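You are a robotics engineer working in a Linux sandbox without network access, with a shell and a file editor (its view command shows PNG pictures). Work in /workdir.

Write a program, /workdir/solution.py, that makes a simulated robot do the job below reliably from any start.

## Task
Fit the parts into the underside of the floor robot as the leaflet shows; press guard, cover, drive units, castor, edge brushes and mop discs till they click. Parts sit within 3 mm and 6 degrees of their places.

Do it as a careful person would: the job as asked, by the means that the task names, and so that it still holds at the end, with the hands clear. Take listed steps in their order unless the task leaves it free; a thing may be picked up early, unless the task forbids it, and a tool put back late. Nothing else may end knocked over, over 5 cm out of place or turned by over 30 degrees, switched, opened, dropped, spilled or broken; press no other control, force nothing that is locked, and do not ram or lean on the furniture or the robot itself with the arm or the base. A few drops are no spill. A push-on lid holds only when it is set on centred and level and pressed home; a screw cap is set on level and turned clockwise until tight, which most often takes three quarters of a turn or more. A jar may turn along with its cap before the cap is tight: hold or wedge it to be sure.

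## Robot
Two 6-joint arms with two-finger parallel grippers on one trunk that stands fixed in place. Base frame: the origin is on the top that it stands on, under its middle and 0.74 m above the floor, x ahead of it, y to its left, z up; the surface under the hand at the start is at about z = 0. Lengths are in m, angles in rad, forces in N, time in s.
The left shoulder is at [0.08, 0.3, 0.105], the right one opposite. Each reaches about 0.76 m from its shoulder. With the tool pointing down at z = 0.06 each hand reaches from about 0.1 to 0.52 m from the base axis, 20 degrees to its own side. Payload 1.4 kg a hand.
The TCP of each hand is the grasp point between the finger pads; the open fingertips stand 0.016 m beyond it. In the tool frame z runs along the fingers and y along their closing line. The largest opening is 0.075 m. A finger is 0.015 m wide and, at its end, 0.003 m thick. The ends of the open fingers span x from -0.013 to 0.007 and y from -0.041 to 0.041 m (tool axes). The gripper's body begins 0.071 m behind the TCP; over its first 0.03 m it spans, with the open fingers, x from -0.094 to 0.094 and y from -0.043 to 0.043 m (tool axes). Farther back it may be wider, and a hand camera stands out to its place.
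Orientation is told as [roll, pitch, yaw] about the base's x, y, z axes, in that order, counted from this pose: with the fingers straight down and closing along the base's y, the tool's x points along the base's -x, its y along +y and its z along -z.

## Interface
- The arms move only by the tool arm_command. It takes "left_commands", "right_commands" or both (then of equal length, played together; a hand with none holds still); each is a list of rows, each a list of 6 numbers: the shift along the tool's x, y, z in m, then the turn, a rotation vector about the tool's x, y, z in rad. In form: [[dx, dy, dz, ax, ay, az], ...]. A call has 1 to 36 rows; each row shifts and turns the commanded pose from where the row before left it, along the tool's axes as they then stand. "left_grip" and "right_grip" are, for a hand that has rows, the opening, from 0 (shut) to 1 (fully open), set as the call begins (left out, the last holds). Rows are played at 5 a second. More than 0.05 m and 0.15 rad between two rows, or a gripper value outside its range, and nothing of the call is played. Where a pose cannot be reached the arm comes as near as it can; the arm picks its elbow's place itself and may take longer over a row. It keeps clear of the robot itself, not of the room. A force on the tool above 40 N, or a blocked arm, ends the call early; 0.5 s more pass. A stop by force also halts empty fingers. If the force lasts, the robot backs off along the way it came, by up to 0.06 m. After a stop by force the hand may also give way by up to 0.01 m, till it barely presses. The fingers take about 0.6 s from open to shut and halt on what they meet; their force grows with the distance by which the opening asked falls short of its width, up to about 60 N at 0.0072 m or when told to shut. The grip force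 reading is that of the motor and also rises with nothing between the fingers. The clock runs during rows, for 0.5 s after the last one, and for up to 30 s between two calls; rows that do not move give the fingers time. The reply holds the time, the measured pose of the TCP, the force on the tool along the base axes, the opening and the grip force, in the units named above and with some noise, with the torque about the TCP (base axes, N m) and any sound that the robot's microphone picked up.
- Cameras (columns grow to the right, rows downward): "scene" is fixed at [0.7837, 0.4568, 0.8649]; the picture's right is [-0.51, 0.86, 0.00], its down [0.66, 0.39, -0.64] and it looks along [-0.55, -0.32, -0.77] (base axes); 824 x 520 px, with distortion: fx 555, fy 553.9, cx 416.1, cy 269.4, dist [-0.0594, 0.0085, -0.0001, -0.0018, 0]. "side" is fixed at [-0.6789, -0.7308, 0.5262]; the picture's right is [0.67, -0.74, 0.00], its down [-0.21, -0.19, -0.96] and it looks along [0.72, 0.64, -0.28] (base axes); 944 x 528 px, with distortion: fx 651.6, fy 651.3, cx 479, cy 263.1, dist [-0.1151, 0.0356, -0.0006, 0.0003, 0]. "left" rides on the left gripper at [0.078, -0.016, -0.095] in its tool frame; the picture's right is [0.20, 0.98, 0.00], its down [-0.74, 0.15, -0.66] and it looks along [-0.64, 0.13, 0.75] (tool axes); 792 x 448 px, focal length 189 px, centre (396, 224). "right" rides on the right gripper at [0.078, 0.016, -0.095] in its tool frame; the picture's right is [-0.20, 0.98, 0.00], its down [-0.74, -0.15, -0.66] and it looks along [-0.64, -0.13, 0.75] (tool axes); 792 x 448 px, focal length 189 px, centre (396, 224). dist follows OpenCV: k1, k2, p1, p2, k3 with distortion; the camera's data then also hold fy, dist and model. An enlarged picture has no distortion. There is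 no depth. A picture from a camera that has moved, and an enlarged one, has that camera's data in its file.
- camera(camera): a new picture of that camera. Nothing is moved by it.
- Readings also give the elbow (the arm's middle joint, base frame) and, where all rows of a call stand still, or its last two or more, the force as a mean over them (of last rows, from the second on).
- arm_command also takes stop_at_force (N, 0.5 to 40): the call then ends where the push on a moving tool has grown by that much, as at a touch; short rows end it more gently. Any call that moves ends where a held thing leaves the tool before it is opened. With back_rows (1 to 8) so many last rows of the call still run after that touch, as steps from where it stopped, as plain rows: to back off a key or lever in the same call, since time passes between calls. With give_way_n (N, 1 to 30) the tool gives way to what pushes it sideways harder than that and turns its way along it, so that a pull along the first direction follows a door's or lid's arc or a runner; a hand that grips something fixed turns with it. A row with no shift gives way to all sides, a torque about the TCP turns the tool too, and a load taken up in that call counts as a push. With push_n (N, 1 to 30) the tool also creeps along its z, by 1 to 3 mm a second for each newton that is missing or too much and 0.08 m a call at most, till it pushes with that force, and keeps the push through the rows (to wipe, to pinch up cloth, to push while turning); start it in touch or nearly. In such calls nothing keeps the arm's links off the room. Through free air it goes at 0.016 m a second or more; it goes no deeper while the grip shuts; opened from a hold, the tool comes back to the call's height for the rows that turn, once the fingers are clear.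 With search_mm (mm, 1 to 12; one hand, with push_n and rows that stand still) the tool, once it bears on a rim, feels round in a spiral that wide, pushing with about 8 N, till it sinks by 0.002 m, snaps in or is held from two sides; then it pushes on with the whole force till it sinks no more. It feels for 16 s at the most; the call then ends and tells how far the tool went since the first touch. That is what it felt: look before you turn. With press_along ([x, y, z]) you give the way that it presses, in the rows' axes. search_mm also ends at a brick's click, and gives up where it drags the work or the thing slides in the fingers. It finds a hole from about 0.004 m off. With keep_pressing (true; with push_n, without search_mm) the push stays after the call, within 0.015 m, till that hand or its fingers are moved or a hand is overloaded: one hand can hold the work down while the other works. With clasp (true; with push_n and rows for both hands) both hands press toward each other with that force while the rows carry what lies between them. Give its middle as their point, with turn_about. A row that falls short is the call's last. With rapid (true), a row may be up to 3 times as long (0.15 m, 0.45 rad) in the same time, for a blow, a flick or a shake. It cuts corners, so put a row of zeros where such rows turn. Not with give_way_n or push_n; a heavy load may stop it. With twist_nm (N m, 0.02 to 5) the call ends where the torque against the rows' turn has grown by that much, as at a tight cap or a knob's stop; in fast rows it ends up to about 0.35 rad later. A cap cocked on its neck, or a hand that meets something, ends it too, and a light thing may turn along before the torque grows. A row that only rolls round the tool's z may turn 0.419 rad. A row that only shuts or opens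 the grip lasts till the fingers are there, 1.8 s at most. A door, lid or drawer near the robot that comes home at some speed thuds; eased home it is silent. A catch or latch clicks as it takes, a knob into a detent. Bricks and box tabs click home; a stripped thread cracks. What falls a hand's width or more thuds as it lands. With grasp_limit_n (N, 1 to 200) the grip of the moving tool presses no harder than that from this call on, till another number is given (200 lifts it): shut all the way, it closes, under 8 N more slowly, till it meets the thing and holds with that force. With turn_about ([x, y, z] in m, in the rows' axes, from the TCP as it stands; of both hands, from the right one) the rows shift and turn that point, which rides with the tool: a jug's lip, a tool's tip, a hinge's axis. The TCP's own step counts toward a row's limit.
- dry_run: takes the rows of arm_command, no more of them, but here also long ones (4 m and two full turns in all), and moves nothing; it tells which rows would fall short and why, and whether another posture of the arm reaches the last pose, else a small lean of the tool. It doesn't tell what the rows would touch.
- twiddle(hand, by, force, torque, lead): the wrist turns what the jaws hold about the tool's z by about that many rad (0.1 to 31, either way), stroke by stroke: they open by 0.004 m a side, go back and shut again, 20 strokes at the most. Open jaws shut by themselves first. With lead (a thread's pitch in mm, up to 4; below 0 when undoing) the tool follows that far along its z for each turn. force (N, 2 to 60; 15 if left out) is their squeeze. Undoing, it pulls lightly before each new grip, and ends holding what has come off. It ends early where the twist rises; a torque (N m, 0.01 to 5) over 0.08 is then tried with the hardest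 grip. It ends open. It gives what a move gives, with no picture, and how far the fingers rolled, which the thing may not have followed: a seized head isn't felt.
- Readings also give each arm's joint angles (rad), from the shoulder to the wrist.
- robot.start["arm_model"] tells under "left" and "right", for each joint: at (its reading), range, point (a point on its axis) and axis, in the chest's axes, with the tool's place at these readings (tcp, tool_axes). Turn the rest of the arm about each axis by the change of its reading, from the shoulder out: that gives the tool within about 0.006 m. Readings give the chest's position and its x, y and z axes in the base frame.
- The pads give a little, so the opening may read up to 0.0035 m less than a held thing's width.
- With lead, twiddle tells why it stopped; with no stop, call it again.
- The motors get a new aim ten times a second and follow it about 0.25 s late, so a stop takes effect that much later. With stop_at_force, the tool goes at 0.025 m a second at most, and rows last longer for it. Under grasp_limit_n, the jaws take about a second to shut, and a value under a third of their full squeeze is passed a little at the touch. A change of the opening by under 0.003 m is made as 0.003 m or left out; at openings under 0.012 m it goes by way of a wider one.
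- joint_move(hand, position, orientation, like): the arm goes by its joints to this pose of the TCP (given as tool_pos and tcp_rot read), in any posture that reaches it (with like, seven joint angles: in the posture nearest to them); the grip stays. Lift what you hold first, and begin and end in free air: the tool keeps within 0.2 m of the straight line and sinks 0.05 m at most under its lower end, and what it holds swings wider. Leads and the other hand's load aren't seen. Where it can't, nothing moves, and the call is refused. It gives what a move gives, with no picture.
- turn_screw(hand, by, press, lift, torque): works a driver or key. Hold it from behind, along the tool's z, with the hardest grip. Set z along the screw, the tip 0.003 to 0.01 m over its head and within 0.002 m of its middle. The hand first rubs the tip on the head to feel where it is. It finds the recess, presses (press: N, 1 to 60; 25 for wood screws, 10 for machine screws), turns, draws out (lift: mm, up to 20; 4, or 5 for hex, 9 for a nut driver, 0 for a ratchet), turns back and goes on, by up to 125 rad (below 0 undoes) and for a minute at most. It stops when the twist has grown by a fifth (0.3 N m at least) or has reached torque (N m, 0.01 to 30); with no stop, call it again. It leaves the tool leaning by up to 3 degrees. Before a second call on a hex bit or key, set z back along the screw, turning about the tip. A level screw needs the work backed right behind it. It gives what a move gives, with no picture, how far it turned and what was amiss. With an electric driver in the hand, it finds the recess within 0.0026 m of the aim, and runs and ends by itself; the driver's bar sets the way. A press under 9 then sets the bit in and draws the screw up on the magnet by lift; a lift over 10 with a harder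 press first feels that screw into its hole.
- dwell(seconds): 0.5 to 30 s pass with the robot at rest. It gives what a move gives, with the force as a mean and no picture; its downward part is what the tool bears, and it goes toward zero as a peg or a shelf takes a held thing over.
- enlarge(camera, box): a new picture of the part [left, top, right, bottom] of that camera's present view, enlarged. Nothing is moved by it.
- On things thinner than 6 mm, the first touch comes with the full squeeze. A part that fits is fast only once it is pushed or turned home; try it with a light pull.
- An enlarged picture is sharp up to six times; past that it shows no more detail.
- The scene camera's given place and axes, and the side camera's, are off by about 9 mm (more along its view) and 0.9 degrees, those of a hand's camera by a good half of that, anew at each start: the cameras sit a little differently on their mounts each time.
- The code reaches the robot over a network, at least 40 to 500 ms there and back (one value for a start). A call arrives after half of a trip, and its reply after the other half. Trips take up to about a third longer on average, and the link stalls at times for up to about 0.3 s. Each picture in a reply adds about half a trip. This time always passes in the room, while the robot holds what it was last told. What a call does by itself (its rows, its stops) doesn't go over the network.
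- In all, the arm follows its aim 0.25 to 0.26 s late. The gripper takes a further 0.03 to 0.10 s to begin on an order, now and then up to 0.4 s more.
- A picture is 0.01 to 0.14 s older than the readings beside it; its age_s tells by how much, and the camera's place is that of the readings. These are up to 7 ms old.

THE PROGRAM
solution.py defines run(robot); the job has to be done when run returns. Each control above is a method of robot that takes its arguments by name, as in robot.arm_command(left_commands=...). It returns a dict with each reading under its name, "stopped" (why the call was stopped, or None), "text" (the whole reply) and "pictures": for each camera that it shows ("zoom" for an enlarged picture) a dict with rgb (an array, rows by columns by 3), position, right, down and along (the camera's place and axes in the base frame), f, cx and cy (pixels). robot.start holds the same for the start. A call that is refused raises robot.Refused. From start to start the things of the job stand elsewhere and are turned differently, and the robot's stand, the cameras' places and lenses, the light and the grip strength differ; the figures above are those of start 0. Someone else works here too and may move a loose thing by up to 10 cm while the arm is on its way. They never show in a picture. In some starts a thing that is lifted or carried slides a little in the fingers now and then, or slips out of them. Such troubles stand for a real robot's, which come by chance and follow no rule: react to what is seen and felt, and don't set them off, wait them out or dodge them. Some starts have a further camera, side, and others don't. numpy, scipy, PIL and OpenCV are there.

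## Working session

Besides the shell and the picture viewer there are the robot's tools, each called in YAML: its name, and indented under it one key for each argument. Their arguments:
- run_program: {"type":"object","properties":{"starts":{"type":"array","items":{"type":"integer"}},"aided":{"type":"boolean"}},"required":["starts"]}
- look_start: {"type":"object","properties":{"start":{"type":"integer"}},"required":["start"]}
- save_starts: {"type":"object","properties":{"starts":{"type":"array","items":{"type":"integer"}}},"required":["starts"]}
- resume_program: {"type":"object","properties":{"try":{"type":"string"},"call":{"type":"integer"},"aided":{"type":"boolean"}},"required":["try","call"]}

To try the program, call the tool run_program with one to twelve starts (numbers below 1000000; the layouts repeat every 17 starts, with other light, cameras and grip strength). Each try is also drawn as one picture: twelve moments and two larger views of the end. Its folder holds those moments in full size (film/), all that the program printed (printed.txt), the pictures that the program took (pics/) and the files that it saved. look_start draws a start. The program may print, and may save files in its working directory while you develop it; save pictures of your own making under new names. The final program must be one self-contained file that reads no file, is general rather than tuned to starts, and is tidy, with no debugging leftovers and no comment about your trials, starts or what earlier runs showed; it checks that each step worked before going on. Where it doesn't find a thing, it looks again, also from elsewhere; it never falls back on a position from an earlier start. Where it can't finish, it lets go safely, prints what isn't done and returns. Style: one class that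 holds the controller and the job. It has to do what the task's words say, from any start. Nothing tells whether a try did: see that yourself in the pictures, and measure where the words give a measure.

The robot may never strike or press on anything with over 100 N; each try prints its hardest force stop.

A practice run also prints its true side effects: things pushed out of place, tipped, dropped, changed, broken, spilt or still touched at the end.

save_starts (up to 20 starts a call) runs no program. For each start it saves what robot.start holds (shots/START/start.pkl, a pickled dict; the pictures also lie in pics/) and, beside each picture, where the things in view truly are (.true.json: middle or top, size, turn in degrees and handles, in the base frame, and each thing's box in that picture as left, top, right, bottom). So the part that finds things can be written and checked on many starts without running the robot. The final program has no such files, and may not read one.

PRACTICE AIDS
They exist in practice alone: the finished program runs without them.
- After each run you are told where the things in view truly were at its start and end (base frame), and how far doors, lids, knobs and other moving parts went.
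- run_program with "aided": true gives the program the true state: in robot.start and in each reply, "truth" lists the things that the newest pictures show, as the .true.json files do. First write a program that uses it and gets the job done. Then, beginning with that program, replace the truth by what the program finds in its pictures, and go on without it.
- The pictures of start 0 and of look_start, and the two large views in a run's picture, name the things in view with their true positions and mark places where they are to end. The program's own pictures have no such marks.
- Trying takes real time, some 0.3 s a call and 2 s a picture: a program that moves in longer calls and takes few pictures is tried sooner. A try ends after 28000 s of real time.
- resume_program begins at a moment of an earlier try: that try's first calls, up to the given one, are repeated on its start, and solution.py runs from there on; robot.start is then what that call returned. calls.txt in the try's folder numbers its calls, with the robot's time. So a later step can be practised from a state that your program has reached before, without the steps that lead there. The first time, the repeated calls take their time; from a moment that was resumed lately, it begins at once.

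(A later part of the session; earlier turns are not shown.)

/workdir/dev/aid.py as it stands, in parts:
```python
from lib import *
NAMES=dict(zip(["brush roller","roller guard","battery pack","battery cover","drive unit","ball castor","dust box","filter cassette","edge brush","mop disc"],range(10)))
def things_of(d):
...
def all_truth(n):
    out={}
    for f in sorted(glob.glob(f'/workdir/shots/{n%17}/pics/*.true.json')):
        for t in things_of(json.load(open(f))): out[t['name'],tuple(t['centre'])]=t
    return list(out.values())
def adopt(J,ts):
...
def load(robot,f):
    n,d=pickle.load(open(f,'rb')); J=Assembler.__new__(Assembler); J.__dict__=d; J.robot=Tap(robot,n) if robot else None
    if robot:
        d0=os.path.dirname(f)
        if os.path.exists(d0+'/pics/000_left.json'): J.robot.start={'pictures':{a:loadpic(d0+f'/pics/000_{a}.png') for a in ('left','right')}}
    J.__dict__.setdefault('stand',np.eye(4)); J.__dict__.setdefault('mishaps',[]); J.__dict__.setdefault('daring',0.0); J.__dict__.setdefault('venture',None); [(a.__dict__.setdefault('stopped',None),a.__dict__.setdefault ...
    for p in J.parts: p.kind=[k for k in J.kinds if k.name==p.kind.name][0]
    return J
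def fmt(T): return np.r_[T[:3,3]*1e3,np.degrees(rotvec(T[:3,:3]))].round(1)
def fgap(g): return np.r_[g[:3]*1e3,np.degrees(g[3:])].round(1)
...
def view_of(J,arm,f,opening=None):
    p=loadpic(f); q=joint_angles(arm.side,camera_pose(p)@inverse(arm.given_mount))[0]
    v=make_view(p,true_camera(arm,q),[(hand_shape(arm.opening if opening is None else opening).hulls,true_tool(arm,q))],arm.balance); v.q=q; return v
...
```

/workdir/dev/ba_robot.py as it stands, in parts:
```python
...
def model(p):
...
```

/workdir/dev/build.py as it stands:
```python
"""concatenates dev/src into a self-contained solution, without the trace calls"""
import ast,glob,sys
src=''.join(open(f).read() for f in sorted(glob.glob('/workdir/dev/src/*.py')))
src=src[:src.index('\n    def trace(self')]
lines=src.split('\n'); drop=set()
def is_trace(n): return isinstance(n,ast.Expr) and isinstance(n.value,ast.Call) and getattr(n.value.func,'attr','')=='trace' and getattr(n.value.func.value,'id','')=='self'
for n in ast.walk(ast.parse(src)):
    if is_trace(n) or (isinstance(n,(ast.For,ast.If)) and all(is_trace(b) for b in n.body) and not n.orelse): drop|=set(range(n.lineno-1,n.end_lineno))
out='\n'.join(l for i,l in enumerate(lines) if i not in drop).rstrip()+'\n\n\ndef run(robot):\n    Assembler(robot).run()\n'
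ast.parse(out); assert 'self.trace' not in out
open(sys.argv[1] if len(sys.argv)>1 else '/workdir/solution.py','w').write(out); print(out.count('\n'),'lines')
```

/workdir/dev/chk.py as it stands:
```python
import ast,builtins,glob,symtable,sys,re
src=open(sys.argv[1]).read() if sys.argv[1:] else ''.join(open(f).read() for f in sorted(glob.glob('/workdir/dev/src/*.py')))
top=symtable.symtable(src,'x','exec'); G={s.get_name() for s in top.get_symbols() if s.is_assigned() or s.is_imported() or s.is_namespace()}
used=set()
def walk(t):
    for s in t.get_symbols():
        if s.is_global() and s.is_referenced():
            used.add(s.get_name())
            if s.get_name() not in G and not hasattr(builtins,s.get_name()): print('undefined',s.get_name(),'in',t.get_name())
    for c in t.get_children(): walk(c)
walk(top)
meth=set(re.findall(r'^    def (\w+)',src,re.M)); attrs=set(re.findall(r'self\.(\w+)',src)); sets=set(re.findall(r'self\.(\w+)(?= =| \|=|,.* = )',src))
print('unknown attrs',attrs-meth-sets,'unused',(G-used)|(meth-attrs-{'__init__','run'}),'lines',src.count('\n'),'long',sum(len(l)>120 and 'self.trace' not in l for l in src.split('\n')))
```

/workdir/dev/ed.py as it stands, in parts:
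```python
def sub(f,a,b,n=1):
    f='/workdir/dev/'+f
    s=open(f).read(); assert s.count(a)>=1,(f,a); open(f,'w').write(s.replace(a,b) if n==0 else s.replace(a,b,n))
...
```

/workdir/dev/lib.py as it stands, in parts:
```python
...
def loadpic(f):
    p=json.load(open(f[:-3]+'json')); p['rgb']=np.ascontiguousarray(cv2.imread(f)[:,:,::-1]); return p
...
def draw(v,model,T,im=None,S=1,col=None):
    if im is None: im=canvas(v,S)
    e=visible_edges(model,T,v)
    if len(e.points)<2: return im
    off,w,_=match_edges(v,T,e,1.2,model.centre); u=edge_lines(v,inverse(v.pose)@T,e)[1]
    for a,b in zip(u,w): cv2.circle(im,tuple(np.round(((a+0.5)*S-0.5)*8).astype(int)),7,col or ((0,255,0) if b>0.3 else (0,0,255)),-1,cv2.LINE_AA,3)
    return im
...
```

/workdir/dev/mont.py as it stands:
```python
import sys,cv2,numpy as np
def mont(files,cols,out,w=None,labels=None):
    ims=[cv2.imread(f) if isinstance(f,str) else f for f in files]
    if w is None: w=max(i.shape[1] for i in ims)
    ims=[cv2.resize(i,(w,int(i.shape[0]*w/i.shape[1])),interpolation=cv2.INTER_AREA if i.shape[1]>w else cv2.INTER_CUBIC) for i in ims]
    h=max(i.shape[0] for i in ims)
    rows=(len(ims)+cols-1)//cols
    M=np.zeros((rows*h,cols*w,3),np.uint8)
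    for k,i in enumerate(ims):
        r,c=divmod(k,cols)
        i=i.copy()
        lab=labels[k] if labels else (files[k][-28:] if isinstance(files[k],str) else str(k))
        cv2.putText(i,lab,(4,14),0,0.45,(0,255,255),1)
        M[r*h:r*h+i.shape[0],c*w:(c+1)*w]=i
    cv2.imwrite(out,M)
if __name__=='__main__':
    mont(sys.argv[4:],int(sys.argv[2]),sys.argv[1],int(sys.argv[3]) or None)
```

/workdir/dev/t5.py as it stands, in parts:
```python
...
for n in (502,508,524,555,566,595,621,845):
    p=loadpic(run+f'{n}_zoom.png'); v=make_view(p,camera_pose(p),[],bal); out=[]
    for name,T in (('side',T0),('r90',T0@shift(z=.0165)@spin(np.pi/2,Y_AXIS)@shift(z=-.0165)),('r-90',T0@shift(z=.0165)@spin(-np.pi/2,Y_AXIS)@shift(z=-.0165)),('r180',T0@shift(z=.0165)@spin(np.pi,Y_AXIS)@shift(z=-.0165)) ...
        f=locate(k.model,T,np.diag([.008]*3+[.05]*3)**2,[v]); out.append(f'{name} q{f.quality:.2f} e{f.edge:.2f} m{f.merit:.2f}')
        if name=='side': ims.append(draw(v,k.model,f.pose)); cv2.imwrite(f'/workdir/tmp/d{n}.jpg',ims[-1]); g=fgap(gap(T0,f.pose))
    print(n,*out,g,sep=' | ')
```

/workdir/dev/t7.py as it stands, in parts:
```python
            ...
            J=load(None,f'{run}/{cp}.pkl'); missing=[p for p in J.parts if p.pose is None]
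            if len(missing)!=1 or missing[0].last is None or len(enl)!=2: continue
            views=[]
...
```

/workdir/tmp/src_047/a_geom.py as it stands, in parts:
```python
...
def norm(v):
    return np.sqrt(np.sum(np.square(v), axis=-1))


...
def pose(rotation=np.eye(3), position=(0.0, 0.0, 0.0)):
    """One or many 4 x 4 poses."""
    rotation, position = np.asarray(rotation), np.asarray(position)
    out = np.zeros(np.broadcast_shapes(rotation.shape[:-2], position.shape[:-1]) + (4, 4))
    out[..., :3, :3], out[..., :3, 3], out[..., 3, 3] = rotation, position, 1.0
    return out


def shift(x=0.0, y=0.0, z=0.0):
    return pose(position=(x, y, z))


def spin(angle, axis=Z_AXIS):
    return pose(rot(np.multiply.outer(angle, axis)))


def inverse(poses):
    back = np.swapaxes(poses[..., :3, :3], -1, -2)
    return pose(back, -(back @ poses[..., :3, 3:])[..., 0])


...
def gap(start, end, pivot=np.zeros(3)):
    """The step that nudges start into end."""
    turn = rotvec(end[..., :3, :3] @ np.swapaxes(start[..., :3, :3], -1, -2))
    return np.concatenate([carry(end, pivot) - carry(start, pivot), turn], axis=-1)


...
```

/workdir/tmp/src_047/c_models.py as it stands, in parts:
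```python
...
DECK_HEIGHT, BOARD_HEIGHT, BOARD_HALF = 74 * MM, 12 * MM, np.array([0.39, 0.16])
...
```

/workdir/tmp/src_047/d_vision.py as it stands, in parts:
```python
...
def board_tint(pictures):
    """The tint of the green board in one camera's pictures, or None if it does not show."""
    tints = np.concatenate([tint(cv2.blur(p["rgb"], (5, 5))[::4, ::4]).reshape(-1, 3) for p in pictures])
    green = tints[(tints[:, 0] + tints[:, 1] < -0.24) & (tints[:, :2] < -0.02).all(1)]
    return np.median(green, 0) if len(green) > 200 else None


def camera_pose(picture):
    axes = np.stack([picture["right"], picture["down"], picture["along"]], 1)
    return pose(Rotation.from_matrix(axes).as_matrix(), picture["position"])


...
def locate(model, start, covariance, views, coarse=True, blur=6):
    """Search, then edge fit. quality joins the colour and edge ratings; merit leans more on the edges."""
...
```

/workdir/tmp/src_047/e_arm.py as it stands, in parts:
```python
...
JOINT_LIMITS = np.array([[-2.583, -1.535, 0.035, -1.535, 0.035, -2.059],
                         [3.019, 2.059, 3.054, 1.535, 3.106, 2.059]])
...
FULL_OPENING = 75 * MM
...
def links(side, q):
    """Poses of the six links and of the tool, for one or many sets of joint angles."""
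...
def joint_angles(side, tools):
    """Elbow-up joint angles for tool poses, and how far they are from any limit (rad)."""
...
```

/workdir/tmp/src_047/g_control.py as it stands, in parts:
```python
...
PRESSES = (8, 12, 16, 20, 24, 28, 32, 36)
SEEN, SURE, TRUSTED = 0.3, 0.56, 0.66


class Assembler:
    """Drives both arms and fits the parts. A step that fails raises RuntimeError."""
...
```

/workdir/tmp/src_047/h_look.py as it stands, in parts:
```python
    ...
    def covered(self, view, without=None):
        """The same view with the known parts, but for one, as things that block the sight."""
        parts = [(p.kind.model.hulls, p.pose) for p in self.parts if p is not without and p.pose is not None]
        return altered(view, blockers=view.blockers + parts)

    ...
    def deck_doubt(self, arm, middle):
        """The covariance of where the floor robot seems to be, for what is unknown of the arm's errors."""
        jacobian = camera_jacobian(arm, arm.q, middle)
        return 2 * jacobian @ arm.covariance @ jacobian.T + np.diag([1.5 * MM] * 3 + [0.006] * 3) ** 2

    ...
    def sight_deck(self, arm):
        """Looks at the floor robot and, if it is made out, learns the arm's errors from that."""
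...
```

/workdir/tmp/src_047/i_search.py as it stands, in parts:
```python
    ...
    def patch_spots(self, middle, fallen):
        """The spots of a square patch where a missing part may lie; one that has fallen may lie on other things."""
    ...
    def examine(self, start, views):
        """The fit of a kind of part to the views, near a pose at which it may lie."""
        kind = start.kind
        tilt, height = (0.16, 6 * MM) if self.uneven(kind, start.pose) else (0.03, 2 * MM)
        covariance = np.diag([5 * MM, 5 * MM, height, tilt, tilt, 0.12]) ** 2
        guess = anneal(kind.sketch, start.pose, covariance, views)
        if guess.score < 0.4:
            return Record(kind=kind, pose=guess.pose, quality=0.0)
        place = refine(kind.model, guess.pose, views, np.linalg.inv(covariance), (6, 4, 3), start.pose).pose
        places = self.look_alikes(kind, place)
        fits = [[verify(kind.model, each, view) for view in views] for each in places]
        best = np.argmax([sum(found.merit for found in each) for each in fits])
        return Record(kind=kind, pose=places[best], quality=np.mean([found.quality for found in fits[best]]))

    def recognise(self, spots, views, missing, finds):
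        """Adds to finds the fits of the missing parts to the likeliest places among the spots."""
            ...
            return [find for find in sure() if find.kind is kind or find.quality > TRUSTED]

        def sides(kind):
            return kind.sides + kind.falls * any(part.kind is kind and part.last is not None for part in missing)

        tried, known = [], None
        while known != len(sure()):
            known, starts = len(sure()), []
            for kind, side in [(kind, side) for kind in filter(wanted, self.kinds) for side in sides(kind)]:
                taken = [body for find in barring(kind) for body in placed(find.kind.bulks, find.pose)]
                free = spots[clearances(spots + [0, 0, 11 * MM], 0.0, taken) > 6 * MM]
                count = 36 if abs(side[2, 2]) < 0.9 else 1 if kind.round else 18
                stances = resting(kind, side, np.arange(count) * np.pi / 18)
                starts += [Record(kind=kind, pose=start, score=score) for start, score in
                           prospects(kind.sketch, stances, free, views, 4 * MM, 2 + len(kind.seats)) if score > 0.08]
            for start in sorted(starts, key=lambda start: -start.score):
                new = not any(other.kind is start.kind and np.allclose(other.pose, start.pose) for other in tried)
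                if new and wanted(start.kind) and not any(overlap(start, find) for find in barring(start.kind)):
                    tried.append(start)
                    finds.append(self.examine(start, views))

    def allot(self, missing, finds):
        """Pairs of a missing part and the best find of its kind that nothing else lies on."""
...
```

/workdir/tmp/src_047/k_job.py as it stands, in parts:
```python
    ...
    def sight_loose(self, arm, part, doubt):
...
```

View /workdir/tmp/m.png

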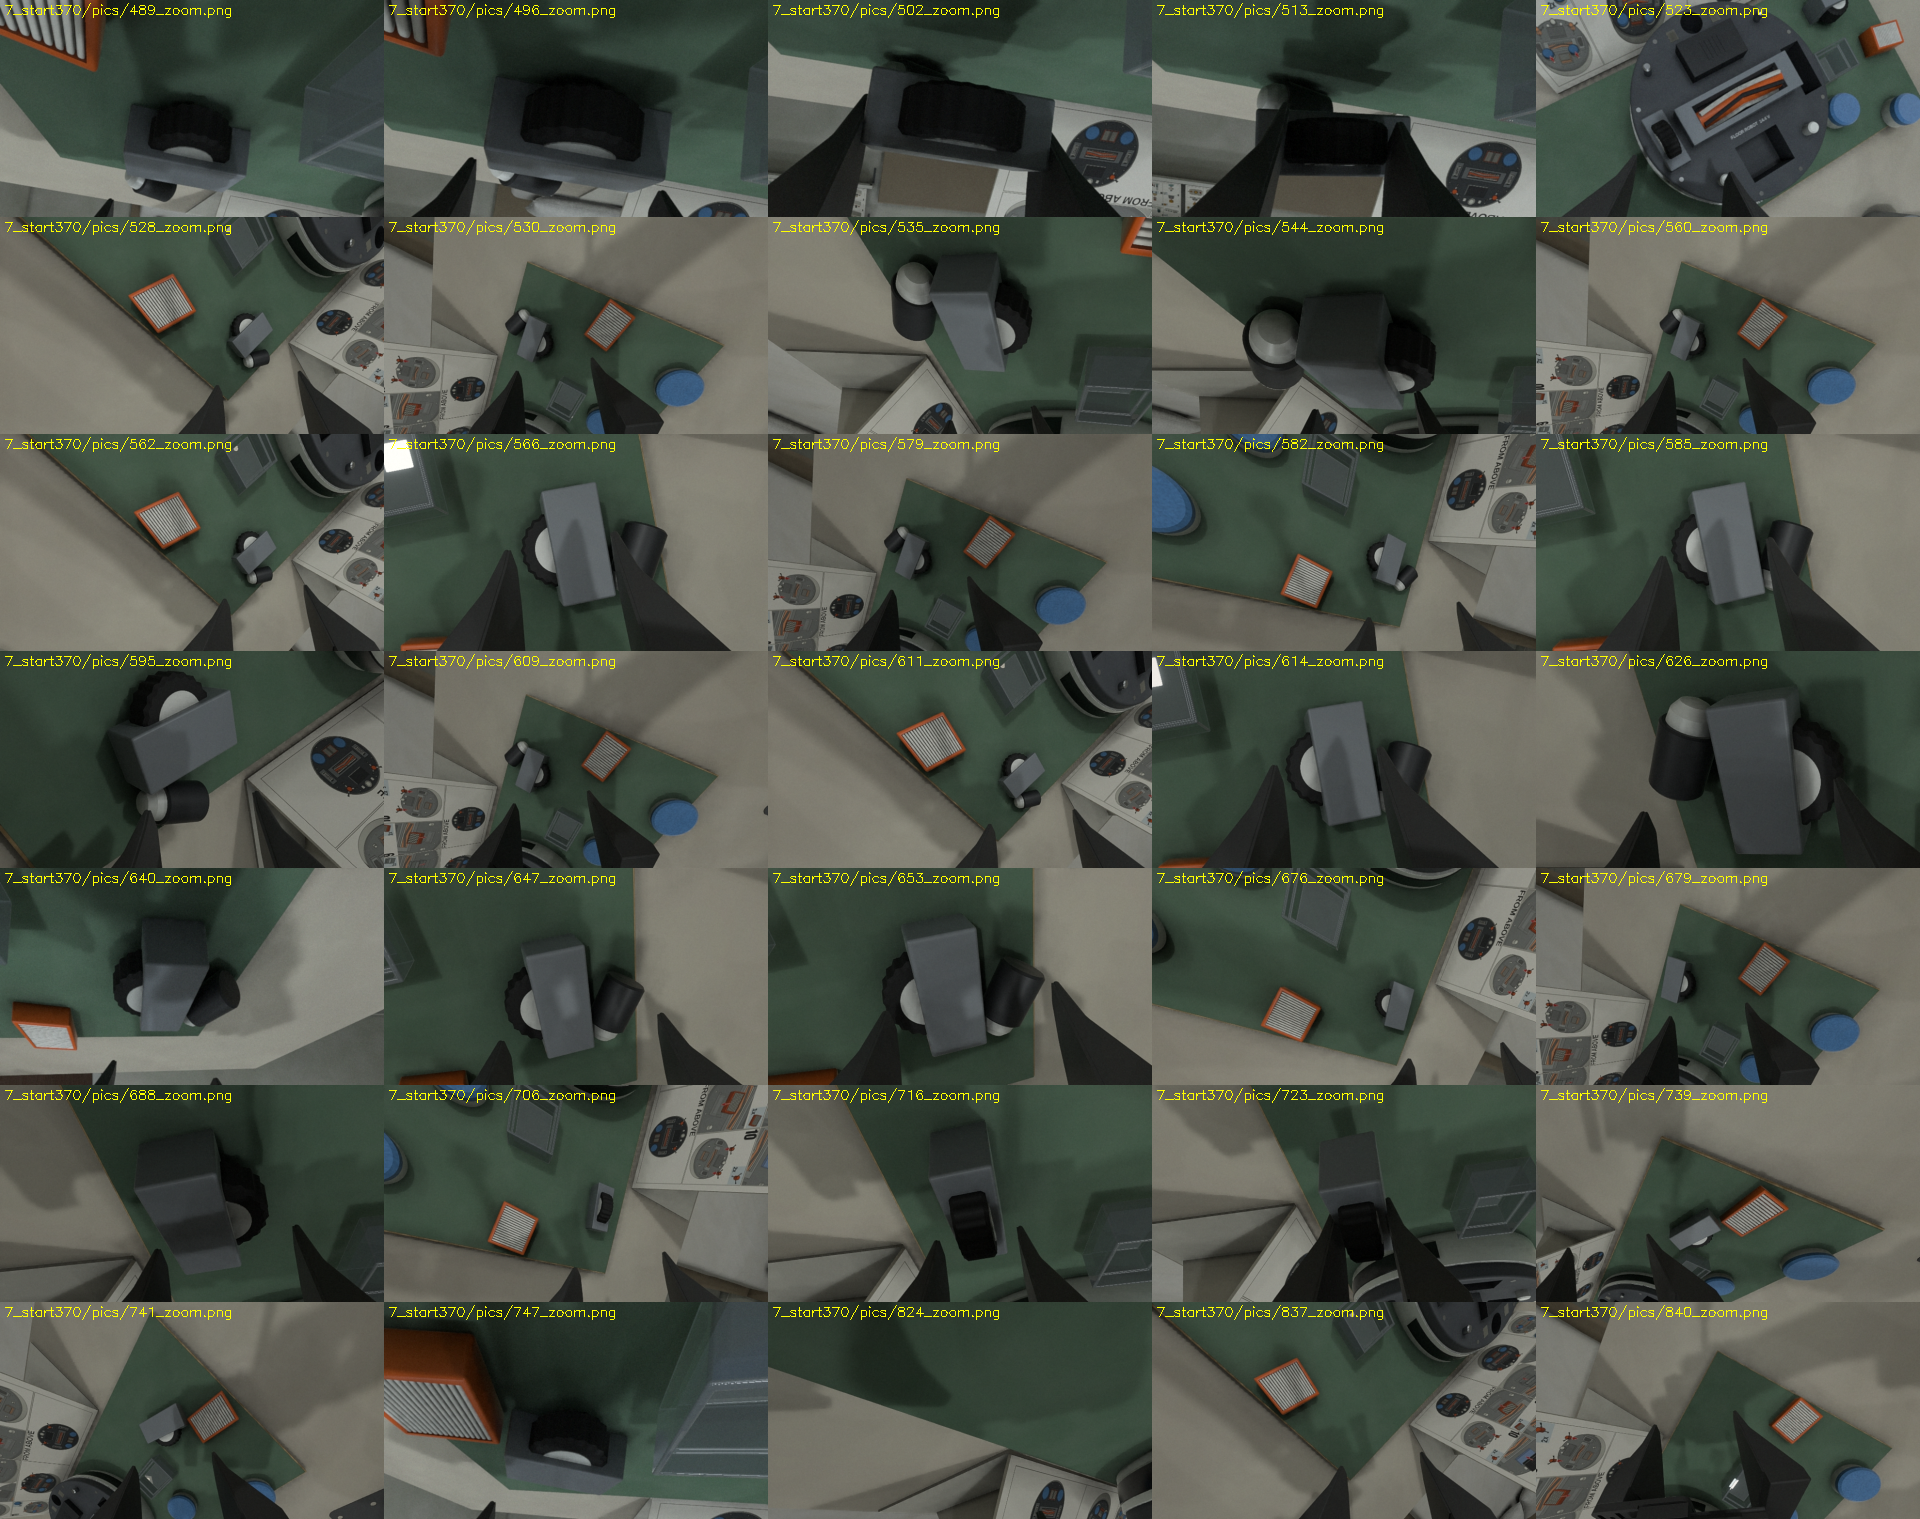

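```bash
cd /workdir/dev && cat > replay.py <<'E'
"""rebuilds an Assembler's calibration from the saved pictures of a self-contained run"""
from aid import *
def rebuild(run,deck,n=34):
    P=f'/workdir/runs/{run}/pics/'
    st=pickle.load(open('/workdir/shots/0/start.pkl','rb')); J=Assembler(Record(start=st)); J.robot=None
    for a in J.arms:
        p=loadpic(P+f'000_{a.name}.png'); a.balance=board_tint([p]+[loadpic(f) for f in sorted(glob.glob(P+'0*_zoom.png'))[:24:3]])
    J.deck=deck
    fs=sorted(glob.glob(P+'*_zoom.png'),key=lambda f:int(os.path.basename(f).split('_')[0]))[:n]
    for f in fs:
        p=loadpic(f); best=None
        for a in J.arms:
            q,slack=joint_angles(a.side,camera_pose(p)@inverse(a.given_mount))[:2]
            if norm(gap(links(a.side,q)[-1]@a.given_mount,camera_pose(p)))>.002 or (q<JOINT_LIMITS[0]-.05).any() or (q>JOINT_LIMITS[1]+.05).any(): continue
            v=view_of(J,a,f,FULL_OPENING); a.q=q; r=locate(J.deck_model,J.deck,J.deck_doubt(a,J.deck[:3,3]),[v])
            if best is None or r.quality>best[0]: best=r.quality,a,v,q
        if best:
            _,a,v,a.q=best; J.look=lambda arm,pts:v; ok=J.sight_deck(a); print(os.path.basename(f),a.name,round(best[0],2),ok,end='; ')
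    del J.look
    return J
if __name__=='__main__':
    J=rebuild('047_start370',shift(.343,.17,DECK_HEIGHT)@spin(-np.pi/2),20)
    pickle.dump((0,J.__dict__),open('/workdir/tmp/j370.pkl','wb'))
E
time python replay.py
```

```text
012_zoom.png left 0.69 True; 015_zoom.png left 0.65 True; 019_zoom.png left 0.68 True; 023_zoom.png left 0.68 True; 026_zoom.png left 0.69 True; 030_zoom.png left 0.7 True; 033_zoom.png left 0.7 True; 036_zoom.png left 0.7 True; 039_zoom.png left 0.67 True; 042_zoom.png left 0.72 True; 049_zoom.png right 0.73 True; 051_zoom.png right 0.75 True; 055_zoom.png right 0.71 True; 058_zoom.png right 0.76 True; 062_zoom.png right 0.72 True; 066_zoom.png right 0.74 True; 069_zoom.png right 0.77 True; 072_zoom.png right 0.74 True; 076_zoom.png right 0.75 True; 078_zoom.png right 0.52 True; 
real	0m12.217s
user	0m11.531s
sys	0m0.465s
```

```bash
cd /workdir/dev && cat > t8.py <<'E'
from aid import *
P='/workdir/runs/047_start370/pics/'
J=load(None,'/workdir/tmp/j370.pkl'); adopt(J,all_truth(370)); R=J.arms[1]
for p in J.parts: p.last=None
drives=[p for p in J.parts if p.kind.name=='drive unit']; part=drives[1]; k=part.kind
J.parts=[p for p in J.parts if p.kind.name not in('brush roller','roller guard','battery','battery cover') and p is not drives[0]]
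castor=[p for p in J.parts if p.kind.name=='castor'][0]; print('castor',fmt(castor.pose))
def V(n,op=FULL_OPENING):
    v=view_of(J,R,P+f'{n}_zoom.png',op); return v
for pair in ((528,530),(560,562),(579,582),(609,611)):
    part.pose=None; part.last=shift(.45,-.12,.05); finds=[]
    vs=[J.covered(V(n)) for n in pair]
    for v in vs: v.blockers.append((J.deck_model.hulls,J.deck))
    J.recognise(J.patch_spots(np.array([.45,-.12,0]),True),vs,[part],finds)
    A=J.allot([part],finds)
    print(pair,[(fmt(f.pose)[:3].round().tolist(),f.pose[2,:3].round(1).tolist(),round(f.quality,2)) for f in sorted(finds,key=lambda f:-f.quality)[:4]],'->',[round(f.quality,2) for _,f in A])
    for n,v in zip(pair,vs): cv2.imwrite(f'/workdir/tmp/d{n}.jpg',draw(v,castor.kind.model,castor.pose,draw(v,k.model,A[0][1].pose) if A else None,col=(255,0,255)))
    if pair==(528,530): T=A[0][1].pose
for n in (535,566,585,595,614,626,640,647):
    part.pose=T; v=V(n,.068); J.look=lambda a,p:v; got=[]
    J.trace=lambda tag,view,m,best,start,merits: got.append([round(x,2) for x in merits])
    try: J.sight_loose(R,part,1.0); print(n,fgap(gap(T,part.pose,k.model.centre)),got); cv2.imwrite(f'/workdir/tmp/d{n}.jpg',draw(v,castor.kind.model,castor.pose,draw(v,k.model,part.pose),col=(255,0,255)))
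    except RuntimeError as e: print(n,e,got); cv2.imwrite(f'/workdir/tmp/d{n}.jpg',draw(v,k.model,T))
E
time python t8.py; cd ..; python dev/mont.py tmp/m.png 4 480 tmp/d{528,530,579,582,535,566,585,595,614,626,640,647}.jpg
```

```text
castor [ 487.3 -145.6   26.    44.   -98.9  -98.9]
(528, 530) [([424.0, -101.0, 55.0], [0.3, 0.6, -0.8], np.float64(0.68))] -> [np.float64(0.68)]
(560, 562) [([428.0, -101.0, 51.0], [0.2, 0.6, -0.8], np.float64(0.66)), ([451.0, -111.0, 26.0], [-1.0, -0.0, -0.1], np.float64(0.64)), ([451.0, -111.0, 22.0], [1.0, 0.0, -0.1], np.float64(0.63)), ([450.0, -111.0, 22.0], [-1.0, -0.0, -0.0], np.float64(0.63))] -> [np.float64(0.66)]
(579, 582) [([427.0, -101.0, 52.0], [0.3, 0.6, -0.7], np.float64(0.69))] -> [np.float64(0.69)]
(609, 611) [([449.0, -112.0, 23.0], [-1.0, 0.0, -0.0], np.float64(0.6)), ([450.0, -112.0, 26.0], [-1.0, -0.0, -0.1], np.float64(0.6)), ([450.0, -112.0, 22.0], [1.0, -0.0, -0.1], np.float64(0.59)), ([450.0, -112.0, 26.0], [1.0, 0.0, -0.1], np.float64(0.58))] -> [np.float64(0.6)]
535 [-0.1  0.2 -1.2  0.5 -0.5 -1.3] [[0.26, 0.14, 0.28, 0.27, 0.23, 0.25], [0.01, 0.11, 0.11, 0.07, 0.08, 0.11], [0.28, 0.19, 0.28, 0.26, 0.23, 0.26]]
566 [  3.    1.3   1.6 -13.1   4.3  -3.1] [[0.24, 0.37, 0.36, 0.36, 0.23, 0.32], [0.22, 0.38, 0.38, 0.37, 0.25, 0.33], [0.24, 0.43, 0.43, 0.26, 0.27, 0.27]]
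585 [  3.2   1.6   0.8 -14.9   1.7  -4.1] [[0.14, 0.36, 0.37, 0.38, 0.24, 0.36], [0.2, 0.27, 0.32, 0.36, 0.21, 0.2], [0.14, 0.41, 0.4, 0.32, 0.26, 0.29]]
595 [ 1.9 -0.6 -8.4 21.2 -3.2  4.3] [[0.24, 0.19, 0.25, 0.13, 0.19, 0.09], [0.07, 0.19, 0.2, 0.14, 0.11, 0.17], [0.24, 0.34, 0.13, 0.2, 0.15]]
614 [ -2.4   1.8   8.  -16.5  10.5  -4. ] [[0.18, 0.38, 0.37, 0.38, 0.24, 0.4], [0.32, 0.41, 0.41, 0.39, 0.28, 0.33], [0.18, 0.47, 0.47, 0.26, 0.32, 0.28]]
626 [ 1.1 -0.7 -0.8 -0.   3.9 -0. ] [[0.35, 0.52, 0.54, 0.3, 0.4, 0.36], [0.17, 0.53, 0.51, 0.24, 0.4, 0.28], [0.34, 0.53, 0.53, 0.26, 0.4, 0.36]]
640 [15.7 20.7  6.1 36.5  6.3  9.6] [[0.03, 0.2, 0.2, 0.17, 0.12, 0.15], [0.05, 0.22, 0.25, 0.22, 0.15, 0.2], [0.03, 0.43, 0.44, 0.25, 0.27, 0.3]]
647 [ 9.3  4.3 -8.1 -2.9 -3.1 13.7] [[0.01, 0.25, 0.2, 0.23, 0.12, 0.17], [0.15, 0.24, 0.28, 0.14, 0.13, 0.1], [0.09, 0.29, 0.3]]
real	0m31.683s
user	0m31.436s
sys	0m0.191s
```

View /workdir/tmp/m.png

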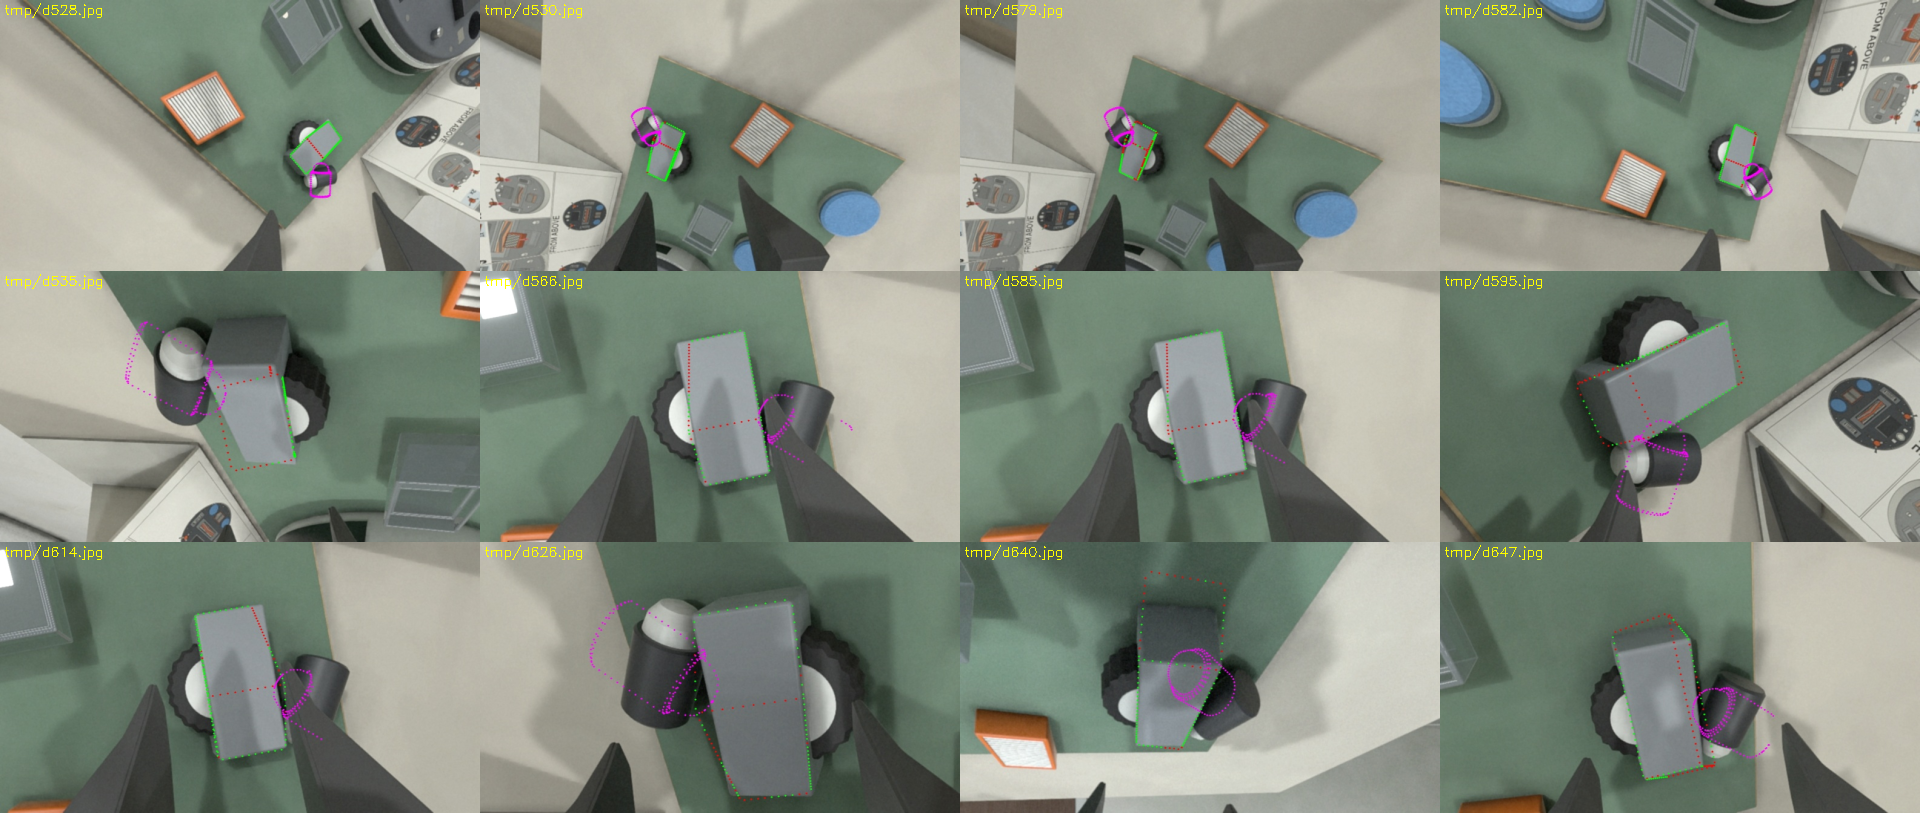

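```bash
cd /workdir/dev && cat > e.py <<'E'
from ed import *
sub('src/i_search.py','''        def sides(kind):
            return kind.sides + kind.falls * any(part.kind is kind and part.last is not None for part in missing)
''','''        def sides(kind):
            fallen = any(part.kind is kind and part.last is not None for part in missing)
            return [(side, 1.0) for side in kind.sides] + [(side, FALL_CREDIT) for side in kind.falls * fallen]
''')
sub('src/i_search.py','''            for kind, side in [(kind, side) for kind in filter(wanted, self.kinds) for side in sides(kind)]:''',
'''            for kind, side, credit in [(kind, *side) for kind in filter(wanted, self.kinds) for side in sides(kind)]:''')
sub('src/i_search.py','''starts += [Record(kind=kind, pose=start, score=score) for start, score in''','''starts += [Record(kind=kind, pose=start, score=score, credit=credit) for start, score in''')
sub('src/i_search.py','''        return Record(kind=kind, pose=places[best], quality=np.mean([found.quality for found in fits[best]]))''',
'''        quality = start.credit * np.mean([found.quality for found in fits[best]])
        return Record(kind=kind, pose=places[best], quality=quality)''')
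sub('src/g_control.py','''SEEN, SURE, TRUSTED = 0.3, 0.56, 0.66
''','''SEEN, SURE, TRUSTED = 0.3, 0.56, 0.66
FALL_CREDIT = 0.8  # A stance that only a fall explains is rare and hides details, so its fit counts for less.
''')
E
python e.py && python chk.py; sed -i 's/or len(enl)!=2: continue/or len(enl)!=2 or not missing[0].kind.falls: continue/' t7.py; (timeout 400 python t7.py 0 > ../tmp/r0.txt 2>&1 &  (python t8.py > ../tmp/r2.txt 2>&1; timeout 400 python t7.py 1 > ../tmp/r1.txt 2>&1); wait); cat ../tmp/r2.txt | sed 's/np.float64//g' | cut -c1-260; cat ../tmp/r0.txt ../tmp/r1.txt | grep -c ^same; cat ../tmp/r0.txt ../tmp/r1.txt | grep -v ^same
```

```text
unknown attrs set() unused {'misfit', 'Assembler', 'section'} lines 2076 long 0
castor [ 487.3 -145.6   26.    44.   -98.9  -98.9]
(528, 530) [([447.0, -113.0, 27.0], [-1.0, -0.0, -0.1], (0.62)), ([447.0, -112.0, 25.0], [-1.0, 0.0, -0.0], (0.61)), ([447.0, -112.0, 25.0], [-1.0, 0.0, -0.0], (0.6)), ([448.0, -112.0, 24.0], [1.0, -0.0, -0.0], (0.6))] -> [(0.62)]
(560, 562) [([451.0, -111.0, 26.0], [-1.0, -0.0, -0.1], (0.64)), ([451.0, -111.0, 22.0], [1.0, 0.0, -0.1], (0.63)), ([450.0, -111.0, 22.0], [-1.0, -0.0, -0.0], (0.63)), ([451.0, -111.0, 26.0], [1.0, 0.0, -0.1], (0.62))] -> [(0.64)]
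(579, 582) [([451.0, -112.0, 27.0], [-1.0, -0.0, -0.1], (0.63)), ([450.0, -112.0, 24.0], [-1.0, -0.0, -0.0], (0.63)), ([450.0, -112.0, 23.0], [-1.0, -0.0, -0.0], (0.63)), ([452.0, -112.0, 26.0], [1.0, 0.0, -0.1], (0.62))] -> [(0.63)]
(609, 611) [([449.0, -112.0, 23.0], [-1.0, 0.0, -0.0], (0.6)), ([450.0, -112.0, 26.0], [-1.0, -0.0, -0.1], (0.6)), ([450.0, -112.0, 22.0], [1.0, -0.0, -0.1], (0.59)), ([450.0, -112.0, 26.0], [1.0, 0.0, -0.1], (0.58))] -> [(0.6)]
535 [ 0.2 -1.4  0.4 -0.2  3.8  0.4] [[0.65, 0.65, 0.66, 0.31, 0.06]]
566 [ 0.2  0.4 -0.2 -0.5  3.9  0.3] [[0.74, 0.7, 0.74, 0.49, 0.19]]
585 [ 0.3  0.8 -0.4 -0.2  3.8  0.3] [[0.74, 0.6, 0.74, 0.47, 0.18]]
595 [ 0.5  0.7 -0.8 -0.2  4.   0.1] [[0.72, 0.72, 0.71, 0.31, 0.08]]
614 [ 0.5  0.6 -0.2 -0.4  3.8  0.3] [[0.76, 0.7, 0.76, 0.49, 0.19]]
626 [ 1.4 -1.  -1.1 -0.3  4.3 -0.1] [[0.72, 0.71, 0.71, 0.45, 0.25]]
640 [15.   0.1 17.8 -4.1  1.6 -1.3] [[0.03, 0.06, 0.07, 0.09, 0.1], [0.03, 0.66, 0.67, 0.42, 0.53, 0.21]]
647 [ 2.3  0.2 -0.9 -0.4  3.9  0.5] [[0.67, 0.67, 0.65, 0.5, 0.18]]
50
DIFF 042_start312 571 drive unit [399. 180. 102.] 91 0.69 | was [404. 201. 138.] 138 0.58 5s
DIFF 042_start314 957 dust box [ 314. -342.   10.] 5 0.7 | was [ 289. -340.   36.] 89 0.59 3s
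DIFF 042_start316 275 battery [ 336. -131.   99.] 147 0.6 | was [ 335. -131.   93.] 165 0.6 8s
DIFF 042_start316 316 battery [ 336. -122.   73.] 15 0.56 | was [ 335. -132.   93.] 165 0.6 7s
DIFF 042_start318 256 battery [ 398. -219.   94.] 166 0.58 | was [ 397. -213.   76.] 39 0.69 8s
DIFF 045_start338 506 drive unit [ 265. -160.   25.] 87 0.67 | was [ 279. -151.   57.] 136 0.61 3s
DIFF 042_start315 330 drive unit [503. -18.  50.] 163 0.58 | was [507. -26.  57.] 155 0.57 9s
DIFF 042_start315 347 drive unit [497. -14.  48.] 164 0.48 | was [507. -13.  25.] 59 0.61 9s
DIFF 042_start319 582 drive unit [ 336. -292.   16.] 90 0.67 | was [ 326. -311.   39.] 147 0.61 4s
```

```bash
cd /workdir && python dev/build.py && python dev/chk.py solution.py && diff tmp/solution_047.py solution.py
```

```text
2059 lines
unknown attrs set() unused {'misfit', 'section', 'run'} lines 2059 long 0
968a969
> FALL_CREDIT = 0.8  # A stance that only a fall explains is rare and hides details, so its fit counts for less.
1455c1456,1457
<         return Record(kind=kind, pose=places[best], quality=np.mean([found.quality for found in fits[best]]))
---
>         quality = start.credit * np.mean([found.quality for found in fits[best]])
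>         return Record(kind=kind, pose=places[best], quality=quality)
1470c1472,1473
<             return kind.sides + kind.falls * any(part.kind is kind and part.last is not None for part in missing)
---
>             fallen = any(part.kind is kind and part.last is not None for part in missing)
>             return [(side, 1.0) for side in kind.sides] + [(side, FALL_CREDIT) for side in kind.falls * fallen]
1475c1478
<             for kind, side in [(kind, side) for kind in filter(wanted, self.kinds) for side in sides(kind)]:
---
>             for kind, side, credit in [(kind, *side) for kind in filter(wanted, self.kinds) for side in sides(kind)]:
1480c1483
<                 starts += [Record(kind=kind, pose=start, score=score) for start, score in
---
>                 starts += [Record(kind=kind, pose=start, score=score, credit=credit) for start, score in
```

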